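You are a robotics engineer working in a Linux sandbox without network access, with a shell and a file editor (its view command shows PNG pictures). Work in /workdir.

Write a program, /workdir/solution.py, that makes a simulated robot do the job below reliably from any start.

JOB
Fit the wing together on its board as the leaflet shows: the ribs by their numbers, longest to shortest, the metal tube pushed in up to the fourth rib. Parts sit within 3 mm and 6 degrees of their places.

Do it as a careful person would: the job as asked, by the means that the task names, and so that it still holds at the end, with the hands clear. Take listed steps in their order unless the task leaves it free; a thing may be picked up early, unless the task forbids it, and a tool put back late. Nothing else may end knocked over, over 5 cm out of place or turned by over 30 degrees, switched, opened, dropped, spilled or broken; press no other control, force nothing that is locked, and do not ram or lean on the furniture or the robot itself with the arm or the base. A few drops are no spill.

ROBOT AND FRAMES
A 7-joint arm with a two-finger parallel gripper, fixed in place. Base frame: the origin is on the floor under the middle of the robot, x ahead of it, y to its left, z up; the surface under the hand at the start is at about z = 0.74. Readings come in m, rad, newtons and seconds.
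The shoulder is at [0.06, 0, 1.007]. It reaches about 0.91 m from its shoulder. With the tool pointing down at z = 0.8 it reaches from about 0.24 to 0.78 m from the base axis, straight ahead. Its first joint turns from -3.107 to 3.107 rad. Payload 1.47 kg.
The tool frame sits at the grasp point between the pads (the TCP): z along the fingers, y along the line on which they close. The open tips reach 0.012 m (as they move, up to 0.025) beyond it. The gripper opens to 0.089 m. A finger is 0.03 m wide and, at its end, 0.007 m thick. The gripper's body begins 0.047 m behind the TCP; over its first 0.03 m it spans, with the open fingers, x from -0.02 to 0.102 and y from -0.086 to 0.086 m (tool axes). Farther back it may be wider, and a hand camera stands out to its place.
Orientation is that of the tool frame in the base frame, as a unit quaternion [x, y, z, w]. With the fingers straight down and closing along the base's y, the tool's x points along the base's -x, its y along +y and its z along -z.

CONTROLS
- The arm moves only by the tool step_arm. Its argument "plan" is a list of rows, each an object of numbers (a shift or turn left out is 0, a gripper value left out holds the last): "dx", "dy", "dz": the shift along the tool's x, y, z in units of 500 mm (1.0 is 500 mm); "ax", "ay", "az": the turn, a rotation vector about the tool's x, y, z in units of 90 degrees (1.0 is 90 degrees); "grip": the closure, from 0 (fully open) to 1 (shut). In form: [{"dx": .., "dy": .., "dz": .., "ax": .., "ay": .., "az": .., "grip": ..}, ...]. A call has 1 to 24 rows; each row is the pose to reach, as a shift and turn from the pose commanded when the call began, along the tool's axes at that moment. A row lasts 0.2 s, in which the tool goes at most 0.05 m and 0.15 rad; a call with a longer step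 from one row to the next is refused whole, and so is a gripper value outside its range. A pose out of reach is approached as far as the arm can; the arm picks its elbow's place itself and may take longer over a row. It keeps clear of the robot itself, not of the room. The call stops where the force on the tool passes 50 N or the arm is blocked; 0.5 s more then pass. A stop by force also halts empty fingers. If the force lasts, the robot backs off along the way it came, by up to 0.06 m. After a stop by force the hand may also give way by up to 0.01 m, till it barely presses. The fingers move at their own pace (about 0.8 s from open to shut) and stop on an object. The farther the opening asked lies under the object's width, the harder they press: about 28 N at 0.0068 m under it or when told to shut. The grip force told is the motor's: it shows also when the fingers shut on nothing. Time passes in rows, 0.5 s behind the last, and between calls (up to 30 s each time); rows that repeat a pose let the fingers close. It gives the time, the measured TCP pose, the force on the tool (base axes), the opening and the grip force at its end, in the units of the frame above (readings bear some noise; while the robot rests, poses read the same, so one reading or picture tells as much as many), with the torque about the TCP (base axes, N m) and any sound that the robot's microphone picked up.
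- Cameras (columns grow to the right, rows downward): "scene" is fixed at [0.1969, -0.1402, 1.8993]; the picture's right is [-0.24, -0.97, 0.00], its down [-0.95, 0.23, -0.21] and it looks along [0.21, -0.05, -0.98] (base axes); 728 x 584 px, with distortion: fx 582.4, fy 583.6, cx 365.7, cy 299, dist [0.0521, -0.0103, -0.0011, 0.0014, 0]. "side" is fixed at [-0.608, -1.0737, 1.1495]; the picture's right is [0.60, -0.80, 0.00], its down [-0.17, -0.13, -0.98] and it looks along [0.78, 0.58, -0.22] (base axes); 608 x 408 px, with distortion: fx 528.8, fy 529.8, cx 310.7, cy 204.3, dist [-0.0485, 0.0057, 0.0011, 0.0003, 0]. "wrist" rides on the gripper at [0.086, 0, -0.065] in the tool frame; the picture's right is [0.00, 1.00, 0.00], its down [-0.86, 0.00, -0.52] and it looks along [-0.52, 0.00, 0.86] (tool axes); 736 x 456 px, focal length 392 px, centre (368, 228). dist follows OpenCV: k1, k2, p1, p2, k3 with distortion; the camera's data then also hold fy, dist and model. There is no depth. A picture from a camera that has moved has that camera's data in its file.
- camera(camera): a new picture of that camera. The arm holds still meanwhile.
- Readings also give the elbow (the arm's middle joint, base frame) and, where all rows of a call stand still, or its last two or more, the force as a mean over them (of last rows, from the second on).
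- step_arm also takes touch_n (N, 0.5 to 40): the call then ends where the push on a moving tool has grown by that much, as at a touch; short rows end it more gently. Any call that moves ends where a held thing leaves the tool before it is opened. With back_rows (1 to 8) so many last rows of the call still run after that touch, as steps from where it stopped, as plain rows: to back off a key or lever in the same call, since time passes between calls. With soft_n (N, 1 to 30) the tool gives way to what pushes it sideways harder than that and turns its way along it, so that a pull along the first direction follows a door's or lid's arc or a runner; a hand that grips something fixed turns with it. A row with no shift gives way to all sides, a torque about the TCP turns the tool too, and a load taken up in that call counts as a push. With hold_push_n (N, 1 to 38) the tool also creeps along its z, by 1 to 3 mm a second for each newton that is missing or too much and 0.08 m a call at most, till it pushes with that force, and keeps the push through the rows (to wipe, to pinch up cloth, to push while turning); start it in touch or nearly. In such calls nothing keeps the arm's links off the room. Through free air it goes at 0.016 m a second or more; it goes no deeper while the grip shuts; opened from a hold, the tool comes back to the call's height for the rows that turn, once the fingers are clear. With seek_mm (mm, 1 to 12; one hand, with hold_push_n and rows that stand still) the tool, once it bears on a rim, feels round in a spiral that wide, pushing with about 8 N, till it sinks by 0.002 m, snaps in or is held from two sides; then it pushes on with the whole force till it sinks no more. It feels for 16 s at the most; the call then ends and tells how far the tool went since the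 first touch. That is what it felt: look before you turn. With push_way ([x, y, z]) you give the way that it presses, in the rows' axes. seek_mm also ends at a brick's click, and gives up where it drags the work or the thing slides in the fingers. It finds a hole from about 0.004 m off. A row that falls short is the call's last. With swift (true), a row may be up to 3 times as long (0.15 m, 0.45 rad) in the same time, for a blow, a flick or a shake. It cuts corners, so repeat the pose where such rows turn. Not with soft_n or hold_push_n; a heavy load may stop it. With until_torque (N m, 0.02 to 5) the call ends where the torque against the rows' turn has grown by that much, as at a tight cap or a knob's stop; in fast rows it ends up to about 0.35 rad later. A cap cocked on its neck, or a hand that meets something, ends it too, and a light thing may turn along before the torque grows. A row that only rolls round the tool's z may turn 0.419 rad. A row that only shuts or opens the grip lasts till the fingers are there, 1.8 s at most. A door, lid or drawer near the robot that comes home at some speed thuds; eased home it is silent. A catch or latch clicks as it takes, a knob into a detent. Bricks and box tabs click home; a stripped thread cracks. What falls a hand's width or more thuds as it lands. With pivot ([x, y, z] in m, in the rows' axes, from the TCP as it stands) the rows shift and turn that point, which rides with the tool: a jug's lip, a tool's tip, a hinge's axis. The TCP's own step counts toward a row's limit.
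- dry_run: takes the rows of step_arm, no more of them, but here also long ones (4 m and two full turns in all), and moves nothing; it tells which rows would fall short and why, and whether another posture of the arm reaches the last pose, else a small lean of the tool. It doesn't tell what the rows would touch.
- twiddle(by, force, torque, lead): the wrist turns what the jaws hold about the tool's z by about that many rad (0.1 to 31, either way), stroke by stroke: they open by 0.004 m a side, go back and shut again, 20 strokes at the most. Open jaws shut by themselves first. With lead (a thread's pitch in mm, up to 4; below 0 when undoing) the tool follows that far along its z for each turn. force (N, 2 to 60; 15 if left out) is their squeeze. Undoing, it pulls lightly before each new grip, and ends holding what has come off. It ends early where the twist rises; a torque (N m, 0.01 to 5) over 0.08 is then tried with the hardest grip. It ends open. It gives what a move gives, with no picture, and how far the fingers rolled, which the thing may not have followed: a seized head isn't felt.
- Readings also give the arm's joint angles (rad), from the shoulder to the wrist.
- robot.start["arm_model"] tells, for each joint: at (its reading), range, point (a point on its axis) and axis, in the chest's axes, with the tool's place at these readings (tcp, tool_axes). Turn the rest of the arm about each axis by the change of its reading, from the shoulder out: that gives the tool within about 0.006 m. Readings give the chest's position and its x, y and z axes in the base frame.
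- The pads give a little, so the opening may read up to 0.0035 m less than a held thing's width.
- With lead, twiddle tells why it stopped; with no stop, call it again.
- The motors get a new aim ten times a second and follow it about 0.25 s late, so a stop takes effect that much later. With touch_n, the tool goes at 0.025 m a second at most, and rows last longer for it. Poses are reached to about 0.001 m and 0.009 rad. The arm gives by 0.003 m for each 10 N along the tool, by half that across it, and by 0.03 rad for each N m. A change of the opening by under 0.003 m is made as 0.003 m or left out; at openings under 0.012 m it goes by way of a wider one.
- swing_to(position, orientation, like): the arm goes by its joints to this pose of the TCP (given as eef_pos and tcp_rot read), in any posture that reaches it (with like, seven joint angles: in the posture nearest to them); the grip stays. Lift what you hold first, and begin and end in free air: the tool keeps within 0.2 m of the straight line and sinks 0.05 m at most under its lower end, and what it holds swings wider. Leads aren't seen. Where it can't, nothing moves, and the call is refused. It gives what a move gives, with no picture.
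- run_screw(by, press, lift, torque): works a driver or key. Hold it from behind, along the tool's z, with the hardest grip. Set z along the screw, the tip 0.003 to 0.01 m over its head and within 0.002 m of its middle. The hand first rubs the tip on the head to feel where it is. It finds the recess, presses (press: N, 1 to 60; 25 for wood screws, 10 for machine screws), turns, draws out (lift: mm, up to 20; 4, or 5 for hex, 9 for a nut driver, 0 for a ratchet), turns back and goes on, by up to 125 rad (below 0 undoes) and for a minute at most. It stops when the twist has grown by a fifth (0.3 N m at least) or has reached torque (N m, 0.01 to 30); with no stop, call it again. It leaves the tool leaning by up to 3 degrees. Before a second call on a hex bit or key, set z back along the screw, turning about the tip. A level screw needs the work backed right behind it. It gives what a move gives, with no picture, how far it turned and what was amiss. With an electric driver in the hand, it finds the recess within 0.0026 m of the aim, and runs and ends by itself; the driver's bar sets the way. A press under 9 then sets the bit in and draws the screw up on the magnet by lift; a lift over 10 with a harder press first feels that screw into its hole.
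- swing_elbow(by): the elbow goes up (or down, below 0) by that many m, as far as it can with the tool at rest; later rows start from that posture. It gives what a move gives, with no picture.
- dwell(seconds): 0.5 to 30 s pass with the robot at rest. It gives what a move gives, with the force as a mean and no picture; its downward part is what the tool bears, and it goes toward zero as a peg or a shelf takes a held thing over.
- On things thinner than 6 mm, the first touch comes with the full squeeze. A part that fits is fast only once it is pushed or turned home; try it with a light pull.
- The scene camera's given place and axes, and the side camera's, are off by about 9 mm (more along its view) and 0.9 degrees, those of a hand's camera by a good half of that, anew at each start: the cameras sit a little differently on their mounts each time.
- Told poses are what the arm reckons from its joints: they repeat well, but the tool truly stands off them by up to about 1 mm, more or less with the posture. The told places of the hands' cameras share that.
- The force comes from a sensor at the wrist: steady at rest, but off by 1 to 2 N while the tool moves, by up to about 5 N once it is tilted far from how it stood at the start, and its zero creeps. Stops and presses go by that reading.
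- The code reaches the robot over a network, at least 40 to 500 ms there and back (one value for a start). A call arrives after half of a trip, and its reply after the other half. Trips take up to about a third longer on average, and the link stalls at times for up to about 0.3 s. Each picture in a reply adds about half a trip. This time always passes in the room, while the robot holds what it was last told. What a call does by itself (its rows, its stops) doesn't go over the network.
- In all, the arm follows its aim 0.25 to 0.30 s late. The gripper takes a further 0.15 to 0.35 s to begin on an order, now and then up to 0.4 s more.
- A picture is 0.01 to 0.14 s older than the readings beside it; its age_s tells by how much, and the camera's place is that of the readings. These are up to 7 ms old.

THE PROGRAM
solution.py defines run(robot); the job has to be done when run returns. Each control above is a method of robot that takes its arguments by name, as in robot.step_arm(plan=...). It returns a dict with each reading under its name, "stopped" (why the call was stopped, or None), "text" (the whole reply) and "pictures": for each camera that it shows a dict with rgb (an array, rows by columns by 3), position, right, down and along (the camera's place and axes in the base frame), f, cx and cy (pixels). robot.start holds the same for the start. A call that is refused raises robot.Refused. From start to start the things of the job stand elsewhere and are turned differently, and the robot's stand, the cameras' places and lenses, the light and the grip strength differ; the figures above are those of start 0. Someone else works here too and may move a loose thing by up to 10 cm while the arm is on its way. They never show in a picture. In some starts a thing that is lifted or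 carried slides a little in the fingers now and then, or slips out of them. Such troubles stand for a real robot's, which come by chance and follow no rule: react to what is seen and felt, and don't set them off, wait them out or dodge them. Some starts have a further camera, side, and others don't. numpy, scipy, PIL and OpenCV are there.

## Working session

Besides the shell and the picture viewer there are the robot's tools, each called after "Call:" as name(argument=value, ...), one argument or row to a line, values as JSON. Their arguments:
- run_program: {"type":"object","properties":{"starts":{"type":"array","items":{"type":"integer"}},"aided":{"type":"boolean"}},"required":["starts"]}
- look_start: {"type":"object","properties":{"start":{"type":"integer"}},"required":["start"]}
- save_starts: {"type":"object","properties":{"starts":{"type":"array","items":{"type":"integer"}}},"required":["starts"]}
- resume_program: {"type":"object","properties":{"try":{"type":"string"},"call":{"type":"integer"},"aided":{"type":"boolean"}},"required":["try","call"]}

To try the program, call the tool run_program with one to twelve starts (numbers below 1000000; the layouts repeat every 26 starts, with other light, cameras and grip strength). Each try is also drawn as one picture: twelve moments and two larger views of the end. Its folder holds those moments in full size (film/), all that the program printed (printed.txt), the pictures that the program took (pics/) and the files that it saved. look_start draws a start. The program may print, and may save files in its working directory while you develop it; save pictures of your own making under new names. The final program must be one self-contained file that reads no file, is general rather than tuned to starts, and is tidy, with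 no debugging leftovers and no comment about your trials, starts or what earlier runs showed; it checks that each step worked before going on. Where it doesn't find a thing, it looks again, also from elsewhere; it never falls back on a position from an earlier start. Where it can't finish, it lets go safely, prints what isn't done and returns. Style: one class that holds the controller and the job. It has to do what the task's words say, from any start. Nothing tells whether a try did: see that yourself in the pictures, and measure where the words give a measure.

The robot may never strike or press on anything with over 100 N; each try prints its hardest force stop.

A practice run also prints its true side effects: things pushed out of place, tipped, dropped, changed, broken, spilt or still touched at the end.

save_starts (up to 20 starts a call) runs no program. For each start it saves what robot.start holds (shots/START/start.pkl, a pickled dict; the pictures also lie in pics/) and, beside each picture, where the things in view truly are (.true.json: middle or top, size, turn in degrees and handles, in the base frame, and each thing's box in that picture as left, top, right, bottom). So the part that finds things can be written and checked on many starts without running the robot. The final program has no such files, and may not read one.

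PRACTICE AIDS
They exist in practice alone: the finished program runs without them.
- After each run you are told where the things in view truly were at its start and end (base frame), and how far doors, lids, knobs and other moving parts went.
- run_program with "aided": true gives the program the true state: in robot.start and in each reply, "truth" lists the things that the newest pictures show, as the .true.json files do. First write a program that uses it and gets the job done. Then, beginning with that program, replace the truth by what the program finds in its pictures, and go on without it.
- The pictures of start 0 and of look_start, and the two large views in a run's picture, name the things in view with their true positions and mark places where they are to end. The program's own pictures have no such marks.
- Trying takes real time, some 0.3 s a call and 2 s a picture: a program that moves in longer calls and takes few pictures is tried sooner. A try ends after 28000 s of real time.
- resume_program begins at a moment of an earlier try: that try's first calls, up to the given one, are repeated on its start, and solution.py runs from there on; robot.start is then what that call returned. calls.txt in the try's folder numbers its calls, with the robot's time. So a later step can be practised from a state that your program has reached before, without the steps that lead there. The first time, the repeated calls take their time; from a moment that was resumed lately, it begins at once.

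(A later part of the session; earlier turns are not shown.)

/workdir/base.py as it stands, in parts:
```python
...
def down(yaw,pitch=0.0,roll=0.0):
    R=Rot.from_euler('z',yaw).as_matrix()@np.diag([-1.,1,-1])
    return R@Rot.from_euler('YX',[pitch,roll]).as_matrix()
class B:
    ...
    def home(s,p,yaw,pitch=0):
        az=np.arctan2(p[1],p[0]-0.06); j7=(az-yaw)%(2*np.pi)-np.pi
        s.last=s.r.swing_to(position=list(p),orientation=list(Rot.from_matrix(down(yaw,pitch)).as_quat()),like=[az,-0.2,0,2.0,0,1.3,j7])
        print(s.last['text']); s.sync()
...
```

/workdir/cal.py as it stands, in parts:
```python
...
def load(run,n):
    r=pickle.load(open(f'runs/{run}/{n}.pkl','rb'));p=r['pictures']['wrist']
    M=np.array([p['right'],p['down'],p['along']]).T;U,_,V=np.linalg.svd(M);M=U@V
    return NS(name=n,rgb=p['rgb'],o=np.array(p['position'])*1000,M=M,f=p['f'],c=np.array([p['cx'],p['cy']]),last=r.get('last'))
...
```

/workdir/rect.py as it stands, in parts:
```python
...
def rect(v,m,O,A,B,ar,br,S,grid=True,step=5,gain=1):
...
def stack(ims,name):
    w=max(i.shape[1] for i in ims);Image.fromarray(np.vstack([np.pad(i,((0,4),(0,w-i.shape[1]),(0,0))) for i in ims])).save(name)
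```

View /workdir/v/a.png

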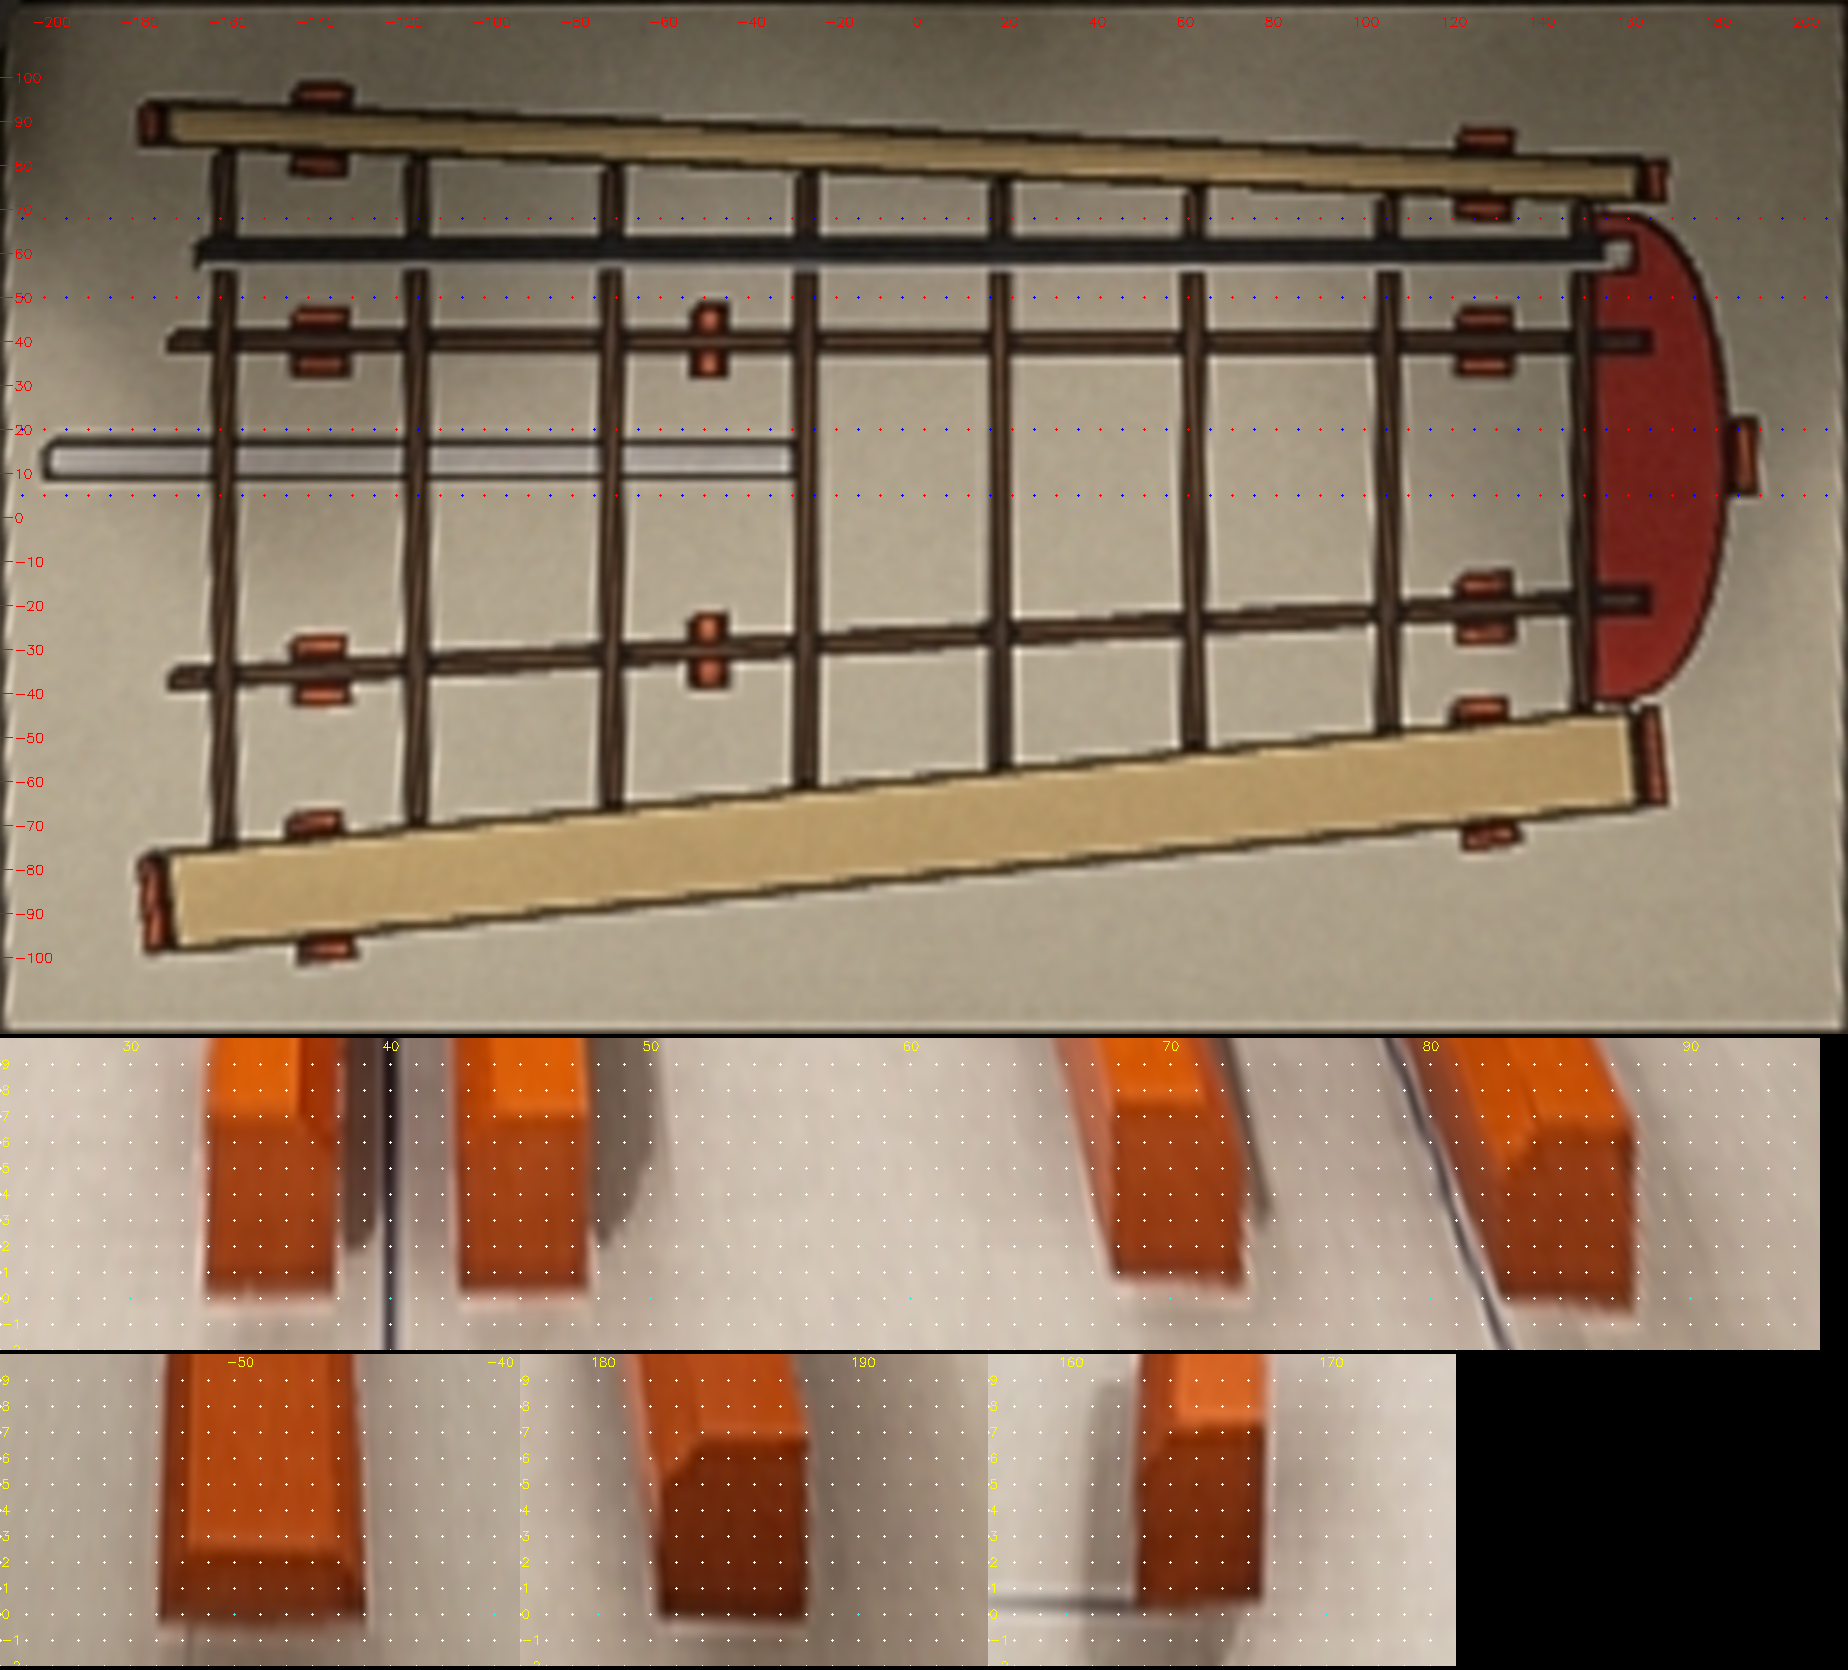

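```bash
cd /workdir; python3 - <<'E'
from rect import *
m=np.load('cal_007_start0.npy')[:6];L=lambda n:load('007_start0',n)
ims=[]
for n in ('b0','g0.5'):
    v=L(n);w=v.last['opening']*500
    Mc=np.array([[0,1,0],[-0.8563,0,-0.5166],[-0.5166,0,0.8563]]).T
    R=v.M@Mc.T;p=v.o-R@np.array([86,0,-65.]);print(p,v.last['eef_pos'],(v.o-np.array(v.last['eef_pos'])*1000)@Rot.from_quat(v.last['tcp_rot']).as_matrix())
    ims.append(np.hstack([rect(v,m,p+R[:,1]*w*s,R[:,0],R[:,2],(-22,22),(-25,32),9,gain=2.5) for s in (1,-1)]))
a=np.hstack(ims)
b=np.hstack([cv2.resize(L(n).rgb,None,fx=.7,fy=.7) for n in ('g0.8','g0.955','g1.0')])
stack([a,b],'v/a.png')
E
cat base.py > solution.py; cat >> solution.py <<'E'
def run(robot):
    b=B(robot)
    b.home([0.425,-0.15,0.85],np.pi)
    def show(tag,r):
        q=Rot.from_quat(r['tcp_rot']).as_matrix()
        e=Rot.from_matrix(q@down(np.pi).T).as_rotvec()*1000
        print(tag,((np.array(r['eef_pos'])-[0.425,-0.15,0.85])*1000).round(1),e.round(0),r['ft_force'],r['joint angles'],r['time_s'])
    def step(tag,n=1,**k):
        row={a:(v/500 if a[0]=='d' else v/1570.8) for a,v in k.items()}
        show(f'{tag} {k}',robot.step_arm(plan=[row or {'dx':0.0}]*n))
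    show('0',b.last)
    for i in range(3): show('dwell',robot.dwell(seconds=0.5))
    step('still');step('still')
    for i in range(5): step('s',dx=0.2)
    for i in range(5): step('s',dy=0.2)
    for i in range(4): step('s',dy=-0.5)
    for i in range(4): step('s',dz=0.3)
    for i in range(5): step('s',az=2)
    for i in range(5): step('s',az=-2)
    for i in range(4): step('s',ay=2)
    for i in range(4): step('s',ax=2)
    step('big',dx=40);show('dwell',robot.dwell(seconds=0.5));show('dwell',robot.dwell(seconds=1.5))
    step('big',dx=-40,n=4);show('dwell',robot.dwell(seconds=0.5))
    step('big',dz=20,n=4);show('dwell',robot.dwell(seconds=0.5))
    step('big',dz=-20,n=4);show('dwell',robot.dwell(seconds=0.5))
    for i in range(2):
        r=robot.step_arm(plan=[{'dz':k/500} for k in range(1,11)],touch_n=4.0);show('slow',r)
    show('dwell',robot.dwell(seconds=0.5))
    print(robot.dry_run(plan=[{'dx':0.8}]))
E
```

```text
[ 420.77864894 -150.3757489   944.85370012] [0.4202, -0.1508, 0.9443] [ 86.81902263  -0.50694132 -65.21817476]
[ 425.15133896 -149.34156168  870.85263337] [0.4248, -0.1497, 0.8702] [ 86.30724093  -0.26908031 -65.7196908 ]
```

View /workdir/v/a.png

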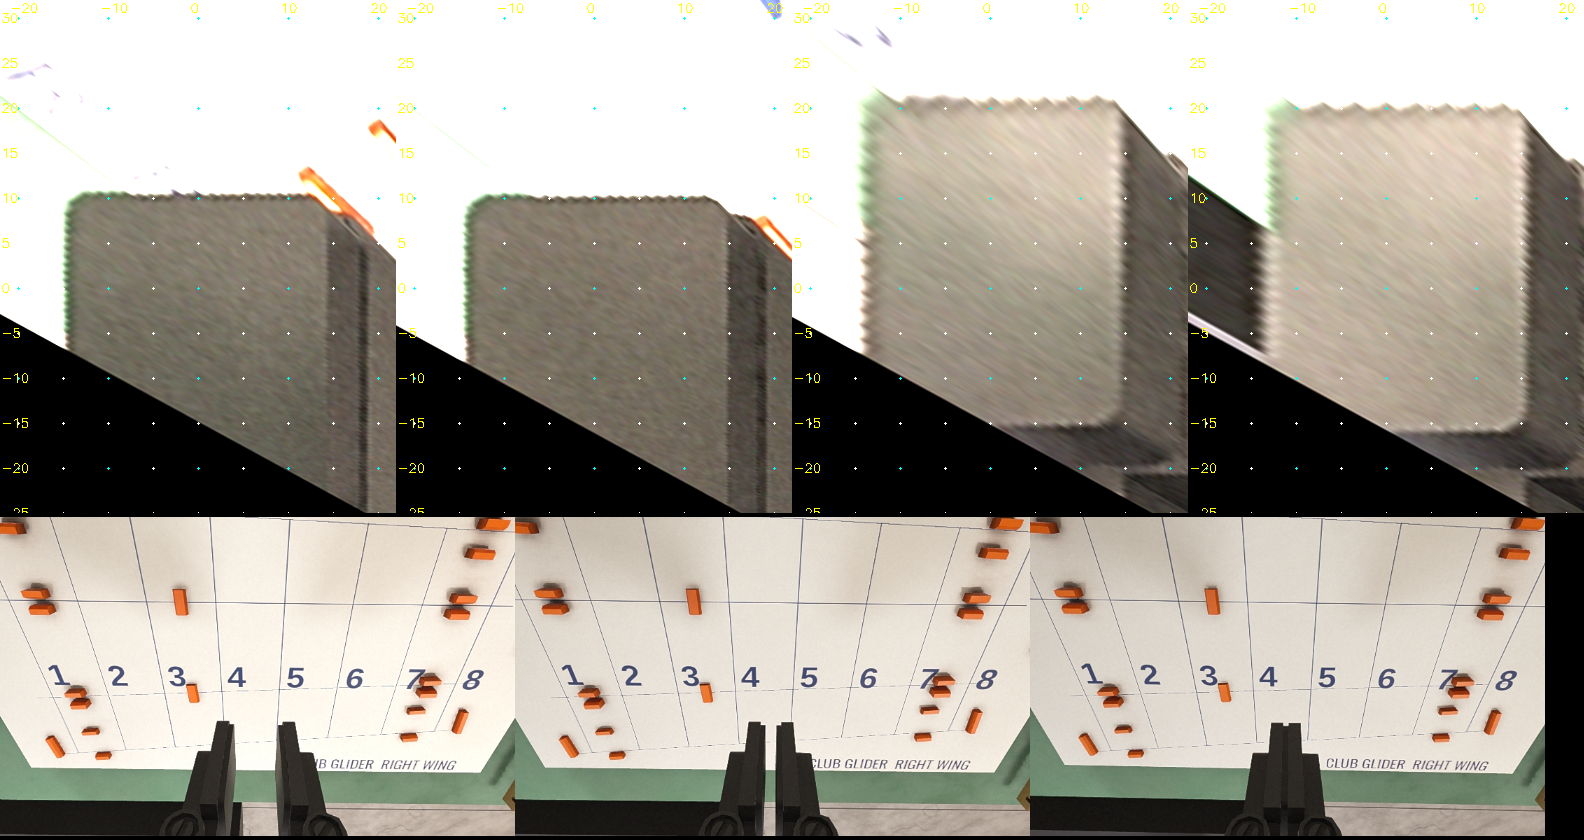

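Call:
run_program(
  starts=[0],
  aided=true,
)

```text
start 0: the program ran to its end; ended at 56 s after 55 calls; force stops 0; side effects: none; picture: runs/008_start0/film.png
truly, at the start (base frame, m): main spar middle [0.425, -0.402, 0.759], turned 3.0 degrees; rear spar middle [0.482, -0.715, 0.746], turned -17.0 degrees; leading edge middle [0.43, -0.496, 0.759], turned 3.0 degrees; trailing edge middle [0.432, -0.536, 0.756], turned 3.0 degrees; carbon spar middle [0.428, -0.464, 0.756], turned 3.0 degrees; joiner tube middle [0.435, -0.577, 0.756], turned 3.0 degrees; plywood rib middle [0.458, 0.239, 0.757], turned -96.0 degrees; plywood rib middle [0.45, 0.161, 0.757], turned -96.0 degrees; plywood rib middle [0.463, 0.291, 0.756], turned -96.0 degrees; plywood rib middle [0.445, 0.11, 0.756], turned -96.0 degrees; plywood rib middle [0.455, 0.213, 0.756], turned -96.0 degrees; plywood rib middle [0.461, 0.265, 0.755], turned -96.0 degrees; plywood rib middle [0.447, 0.135, 0.755], turned -96.0 degrees; plywood rib middle [0.453, 0.187, 0.754], turned -96.0 degrees; wing tip block middle [0.309, 0.217, 0.748], turned 139.0 degrees; building board middle [0.425, -0.15, 0.753], turned -90.0 degrees
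truly, at the end (base frame, m): main spar middle [0.425, -0.402, 0.759], turned 3.0 degrees; rear spar middle [0.482, -0.715, 0.746], turned -17.0 degrees; leading edge middle [0.43, -0.496, 0.759], turned 3.0 degrees; trailing edge middle [0.432, -0.536, 0.756], turned 3.0 degrees; carbon spar middle [0.428, -0.464, 0.756], turned 3.0 degrees; joiner tube middle [0.435, -0.577, 0.756], turned 3.0 degrees; plywood rib middle [0.458, 0.239, 0.757], turned -96.0 degrees; plywood rib middle [0.45, 0.161, 0.757], turned -96.0 degrees; plywood rib middle [0.463, 0.291, 0.756], turned -96.0 degrees; plywood rib middle [0.445, 0.11, 0.756], turned -96.0 degrees; plywood rib middle [0.455, 0.213, 0.756], turned -96.0 degrees; plywood rib middle [0.461, 0.265, 0.755], turned -96.0 degrees; plywood rib middle [0.447, 0.135, 0.755], turned -96.0 degrees; plywood rib middle [0.453, 0.187, 0.754], turned -96.0 degrees; wing tip block middle [0.309, 0.217, 0.748], turned 139.0 degrees; building board middle [0.425, -0.15, 0.753], turned -90.0 degrees
 the arm is stretched; short by 0.059 m and 0.0 rad; no clear posture reaches the last pose from here; it does with the tool turned by [0.0, -0.524, 0.0] rad about the base axes)', 'truth': [{'name': 'main spar', 'centre': [0.425, -0.402, 0.759], 'size': [0.334, 0.004, 0.014], 'yaw': 3.0, 'tilt': 0, 'foot_top_z': [0.752, 0.766]}, {'name': 'rear spar', 'centre': [0.482, -0.715, 0.746], 'size': [0.334, 0.004, 0.012], 'yaw': -17.0, 'tilt': 0, 'foot_top_z': [0.74, 0.752]}, {'name': 'leading edge', 'centre': [0.43, -0.496, 0.759], 'size': [0.334, 0.009, 0.014], 'yaw': 3.0, 'tilt': 0, 'foot_top_z': [0.752, 0.766]}, {'name': 'trailing edge', 'centre': [0.432, -0.536, 0.756], 'size': [0.334, 0.022, 0.008], 'yaw': 3.0, 'tilt': 0, 'foot_top_z':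 [0.752, 0.76]}, {'name': 'carbon spar', 'centre': [0.428, -0.464, 0.756], 'size': [0.32, 0.006, 0.009], 'yaw': 3.0, 'tilt': 0, 'foot_top_z': [0.752, 0.761]}, {'name': 'joiner tube', 'centre': [0.435, -0.577, 0.756], 'size': [0.17, 0.008, 0.008], 'yaw': 3.0, 'tilt': 10, 'foot_top_z': [0.751, 0.761]}, {'name': 'plywood rib', 'centre': [0.458, 0.239, 0.757], 'size': [0.004, 0.156, 0.027], 'yaw': -96.0, 'tilt': 0, 'foot_top_z': [0.744, 0.771]}, {'name': 'plywood rib', 'centre': [0.45, 0.161, 0.757], 'size': [0.004, 0.15, 0.026], 'yaw': -96.0, 'tilt': 0, 'foot_top_z': [0.744, 0.77]}, {'name': 'plywood rib', 'centre': [0.463, 0.291, 0.756], 'size': [0.004, 0.144, 0.025], 'yaw': -96.0, 'tilt': 0, 'foot_top_z': [0.744, 0.769]}, {'name': 'plywood rib', 'centre': [0.445, 0.11, 0.756], 'size': [0.004, 0.138, 0.024], 'yaw': -96.0, 'tilt': 0, 'foot_top_z': [0.744, 0.768]}, {'name': 'plywood rib', 'centre': [0.455, 0.213, 0.756], 'size': [0.004, 0.132, 0.023], 'yaw': -96.0, 'tilt': 0, 'foot_top_z': [0.744, 0.767]}, {'name': 'plywood rib', 'centre': [0.461, 0.265, 0.755], 'size': [0.004, 0.126, 0.022], 'yaw': -96.0, 'tilt': 0, 'foot_top_z': [0.744, 0.766]}, {'name': 'plywood rib', 'centre': [0.447, 0.135, 0.755], 'size': [0.004, 0.12, 0.022], 'yaw': -96.0, 'tilt': 0, 'foot_top_z': [0.744, 0.766]}, {'name': 'plywood rib', 'centre': [0.453, 0.187, 0.754], 'size': [0.004, 0.114, 0.021], 'yaw': -96.0, 'tilt': 0, 'foot_top_z': [0.744, 0.765]}, {'name': 'wing tip block', 'centre': [0.309, 0.217, 0.748], 'size': [0.03, 0.111, 0.016], 'yaw': 139.0, 'tilt': 0, 'foot_top_z': [0.74, 0.756]}, {'name': 'building board', 'centre': [0.425, -0.15, 0.753], 'size': [0.42, 0.235, 0.027], 'yaw': -90.0, 'tilt': 0, 'foot_top_z': [0.74, 0.767]}], 'pictures': {}}
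```

```bash
cd /workdir; sed -n '11,66p' runs/008_start0/printed.txt | cut -c1-170
```

```text
chest axes: [[1.0, 0.0, 0.0], [0.0, 1.0, 0.0], [0.0, 0.0, 1.0]]
0 [ 0.3 -0.4 -0.4] [-4.  4. -2.] [-0.1, 0.1, 0.2] [-0.468, -0.059, 0.079, 2.478, 0.0, 0.724, -0.387] 3.9
dwell [ 0.3 -0.5 -0.1] [-4.  4. -4.] [-0.2, 0.0, 0.0] [-0.468, -0.059, 0.079, 2.478, 0.002, 0.724, -0.386] 5.0
dwell [ 0.3 -0.5 -0.1] [-4.  4. -4.] [0.0, 0.0, 0.0] [-0.468, -0.059, 0.079, 2.478, 0.002, 0.724, -0.386] 6.0
dwell [ 0.3 -0.5 -0.1] [-4.  4. -4.] [-0.1, 0.0, 0.1] [-0.468, -0.059, 0.079, 2.478, 0.002, 0.724, -0.386] 7.2
still {} [ 0.3 -0.5 -0.1] [-4.  4. -4.] [0.0, 0.0, 0.0] [-0.468, -0.059, 0.079, 2.478, 0.002, 0.724, -0.386] 8.0
still {} [ 0.2 -0.5 -0.1] [-4.  4. -4.] [0.1, 0.0, 0.0] [-0.468, -0.059, 0.079, 2.478, 0.002, 0.726, -0.386] 8.8
s {'dx': 0.2} [ 0.3 -0.5 -0.1] [-4.  4. -4.] [0.1, -0.1, 0.1] [-0.468, -0.059, 0.079, 2.478, 0.002, 0.724, -0.386] 9.6
s {'dx': 0.2} [ 0.2 -0.5 -0.1] [-4.  4. -4.] [-0.1, 0.0, 0.2] [-0.468, -0.059, 0.079, 2.478, 0.002, 0.726, -0.386] 10.4
s {'dx': 0.2} [ 0.3 -0.5 -0.1] [-4.  4. -4.] [-0.1, -0.1, 0.0] [-0.468, -0.059, 0.079, 2.478, 0.002, 0.724, -0.386] 11.2
s {'dx': 0.2} [ 0.2 -0.5 -0.1] [-4.  4. -4.] [0.0, 0.1, -0.1] [-0.468, -0.059, 0.079, 2.478, 0.002, 0.726, -0.386] 12.1
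s {'dx': 0.2} [ 0.3 -0.5 -0.1] [-4.  4. -4.] [0.0, 0.0, 0.0] [-0.468, -0.059, 0.079, 2.478, 0.002, 0.724, -0.386] 12.9
s {'dy': 0.2} [ 0.3 -0.5 -0.1] [-4.  4. -4.] [0.0, -0.1, 0.0] [-0.468, -0.059, 0.079, 2.478, 0.002, 0.724, -0.386] 13.7
s {'dy': 0.2} [ 1.3 -0.6  0.3] [-4.  4. -4.] [-0.3, 0.0, -0.1] [-0.468, -0.056, 0.079, 2.475, 0.0, 0.726, -0.386] 14.5
s {'dy': 0.2} [ 1.2 -0.6  0.3] [-4.  4. -4.] [-0.3, -0.1, 0.0] [-0.468, -0.058, 0.079, 2.475, 0.0, 0.726, -0.386] 15.3
s {'dy': 0.2} [ 1.2 -0.6  0.3] [-4.  4. -4.] [-0.3, 0.1, 0.0] [-0.468, -0.058, 0.079, 2.475, 0.0, 0.726, -0.386] 16.1
s {'dy': 0.2} [ 1.2 -0.6  0.3] [-4.  4. -4.] [-0.3, -0.1, 0.1] [-0.468, -0.058, 0.079, 2.475, 0.0, 0.726, -0.386] 17.0
s {'dy': -0.5} [ 1.2 -0.6  0.3] [-4.  4. -4.] [-0.2, -0.1, -0.2] [-0.468, -0.058, 0.079, 2.475, 0.0, 0.726, -0.386] 17.8
s {'dy': -0.5} [ 1.2 -0.6  0.3] [-4.  4. -4.] [-0.2, 0.0, -0.1] [-0.468, -0.058, 0.079, 2.475, 0.0, 0.726, -0.386] 18.6
s {'dy': -0.5} [1.5 0.6 0.1] [-4.  4. -4.] [-0.2, -0.1, 0.1] [-0.466, -0.058, 0.08, 2.475, 0.0, 0.726, -0.384] 19.4
s {'dy': -0.5} [0.4 0.7 0.1] [-4.  4. -4.] [0.0, -0.1, -0.1] [-0.466, -0.061, 0.08, 2.478, 0.002, 0.724, -0.384] 20.2
s {'dz': 0.3} [0.4 0.7 0.1] [-4.  4. -4.] [0.1, 0.0, -0.1] [-0.466, -0.061, 0.08, 2.478, 0.002, 0.724, -0.384] 21.0
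s {'dz': 0.3} [ 0.6  0.7 -1. ] [-4.  4. -4.] [-0.1, 0.0, 0.4] [-0.466, -0.058, 0.08, 2.48, 0.002, 0.723, -0.384] 21.9
s {'dz': 0.3} [ 0.6  0.8 -1. ] [-4.  4. -4.] [-0.1, 0.1, 0.3] [-0.466, -0.058, 0.08, 2.48, 0.002, 0.723, -0.384] 22.7
s {'dz': 0.3} [ 0.6  0.8 -1. ] [-4.  4. -4.] [-0.1, 0.1, 0.4] [-0.466, -0.058, 0.08, 2.48, 0.002, 0.723, -0.384] 23.5
s {'az': 2} [ 0.6  0.8 -1. ] [-4.  4. -4.] [-0.1, 0.0, 0.4] [-0.466, -0.058, 0.08, 2.48, 0.002, 0.723, -0.384] 24.3
s {'az': 2} [ 0.6  0.8 -1. ] [-4.  4. -4.] [-0.1, 0.0, 0.5] [-0.466, -0.058, 0.08, 2.48, 0.002, 0.723, -0.384] 25.1
s {'az': 2} [ 0.6  0.8 -1. ] [-4.  4. -4.] [-0.1, 0.1, 0.4] [-0.466, -0.058, 0.08, 2.48, 0.002, 0.723, -0.384] 25.9
s {'az': 2} [ 0.6  0.8 -1. ] [-4.  4. -4.] [-0.2, 0.2, 0.5] [-0.466, -0.058, 0.08, 2.48, 0.002, 0.723, -0.384] 26.7
s {'az': 2} [ 0.6  0.8 -1. ] [ -4.   4. -12.] [-0.1, 0.3, 0.1] [-0.466, -0.058, 0.08, 2.48, 0.002, 0.723, -0.375] 27.5
s {'az': -2} [ 0.6  0.8 -1. ] [ -4.   4. -12.] [-0.3, 0.3, 0.0] [-0.466, -0.058, 0.08, 2.48, 0.002, 0.723, -0.375] 28.3
s {'az': -2} [ 0.6  0.8 -1. ] [-4.  4. -2.] [-0.4, 0.1, 0.1] [-0.466, -0.058, 0.08, 2.48, 0.002, 0.723, -0.384] 29.1
s {'az': -2} [ 0.6  0.8 -1. ] [-4.  4. -4.] [-0.3, 0.2, 0.1] [-0.466, -0.058, 0.08, 2.48, 0.002, 0.723, -0.384] 29.9
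s {'az': -2} [ 0.6  0.8 -1. ] [-4.  4. -4.] [-0.3, 0.1, 0.1] [-0.466, -0.058, 0.08, 2.48, 0.002, 0.723, -0.384] 30.7
s {'az': -2} [ 0.6  0.8 -1. ] [-4.  4. -4.] [-0.2, 0.2, 0.0] [-0.466, -0.058, 0.08, 2.48, 0.002, 0.723, -0.384] 31.5
s {'ay': 2} [ 0.6  0.8 -1. ] [-4.  4. -4.] [-0.3, 0.3, 0.0] [-0.466, -0.058, 0.08, 2.48, 0.002, 0.723, -0.384] 32.5
s {'ay': 2} [ 0.8  0.8 -1. ] [ 2. -4. -4.] [-0.1, 0.0, 0.4] [-0.466, -0.061, 0.077, 2.484, 0.01, 0.716, -0.394] 33.4
s {'ay': 2} [ 1.   1.  -1.1] [ 2. -4. -2.] [-0.2, 0.3, 0.2] [-0.466, -0.059, 0.079, 2.484, 0.01, 0.716, -0.393] 34.1
s {'ay': 2} [ 1.  1. -1.] [ 2. -4. -2.] [-0.3, 0.4, 0.3] [-0.466, -0.059, 0.079, 2.484, 0.01, 0.716, -0.393] 35.0
s {'ax': 2} [ 1.   1.  -1.1] [ 2. -4. -2.] [-0.2, 0.4, 0.3] [-0.466, -0.059, 0.079, 2.484, 0.01, 0.716, -0.393] 35.8
s {'ax': 2} [ 1.   1.1 -1.1] [ 2. -4. -2.] [-0.3, 0.3, 0.2] [-0.466, -0.059, 0.079, 2.484, 0.01, 0.716, -0.393] 36.6
s {'ax': 2} [ 1.  1. -1.] [ 2. -4. -2.] [-0.1, 0.3, 0.1] [-0.466, -0.059, 0.079, 2.484, 0.01, 0.716, -0.393] 37.4
s {'ax': 2} [ 1.   0.9 -1. ] [10. -6. -4.] [-0.1, 0.3, 0.0] [-0.466, -0.059, 0.075, 2.482, 0.023, 0.717, -0.407] 38.2
big {'dx': 40} [40.9  1.4 -1.4] [10. -2. -2.] [0.2, 0.3, 0.1] [-0.445, 0.056, 0.091, 2.347, 0.007, 0.742, -0.358] 39.0
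dwell [40.6  1.4 -1.2] [ 8. -6. -2.] [-0.2, 0.1, 0.1] [-0.445, 0.052, 0.091, 2.351, 0.009, 0.738, -0.36] 40.1
dwell [40.6  1.4 -1.2] [ 8. -6. -2.] [-0.1, 0.1, 0.0] [-0.445, 0.052, 0.091, 2.351, 0.009, 0.738, -0.36] 42.2
big {'dx': -40} [ 1.1  1.3 -0.9] [ 8. -6. -2.] [-0.2, 0.1, -0.3] [-0.461, -0.059, 0.07, 2.482, 0.023, 0.719, -0.405] 43.6
dwell [ 0.7  1.3 -0.8] [ 8. -6. -2.] [0.1, 0.0, -0.1] [-0.461, -0.061, 0.07, 2.484, 0.023, 0.717, -0.405] 44.7
big {'dz': 20} [  1.    1.  -21.1] [ 8. -6. -2.] [0.0, 0.1, 0.2] [-0.459, -0.01, 0.07, 2.499, 0.019, 0.653, -0.403] 46.1
dwell [  1.1   0.9 -21.1] [ 8. -6. -2.] [-0.1, 0.2, 0.2] [-0.459, -0.01, 0.07, 2.499, 0.019, 0.653, -0.403] 47.2
big {'dz': -20} [ 1.3  0.9 -1. ] [ 8. -6. -2.] [-0.3, 0.1, -0.2] [-0.457, -0.058, 0.068, 2.48, 0.023, 0.717, -0.405] 48.7
dwell [ 1.2  0.9 -1.1] [ 8. -6. -2.] [-0.3, 0.0, -0.2] [-0.457, -0.058, 0.068, 2.482, 0.023, 0.717, -0.405] 49.8
slow [  1.    0.9 -10.7] [ 8. -6. -2.] [0.1, -0.2, 0.2] [-0.457, -0.037, 0.066, 2.491, 0.021, 0.686, -0.403] 52.4
slow [  1.3   0.7 -21. ] [ 8. -6. -2.] [-0.3, 0.0, 0.3] [-0.456, -0.01, 0.066, 2.498, 0.019, 0.653, -0.403] 55.0
dwell [  1.3   0.8 -21. ] [ 8. -6. -2.] [-0.3, 0.1, 0.3] [-0.456, -0.01, 0.066, 2.498, 0.019, 0.653, -0.403] 56.1
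{'stopped': None, 'text': 'would fall short: row 1 (row 1: the arm is stretched; short by 0.059 m and 0.0 rad; no clear posture reaches the last pose from here; it does w
```

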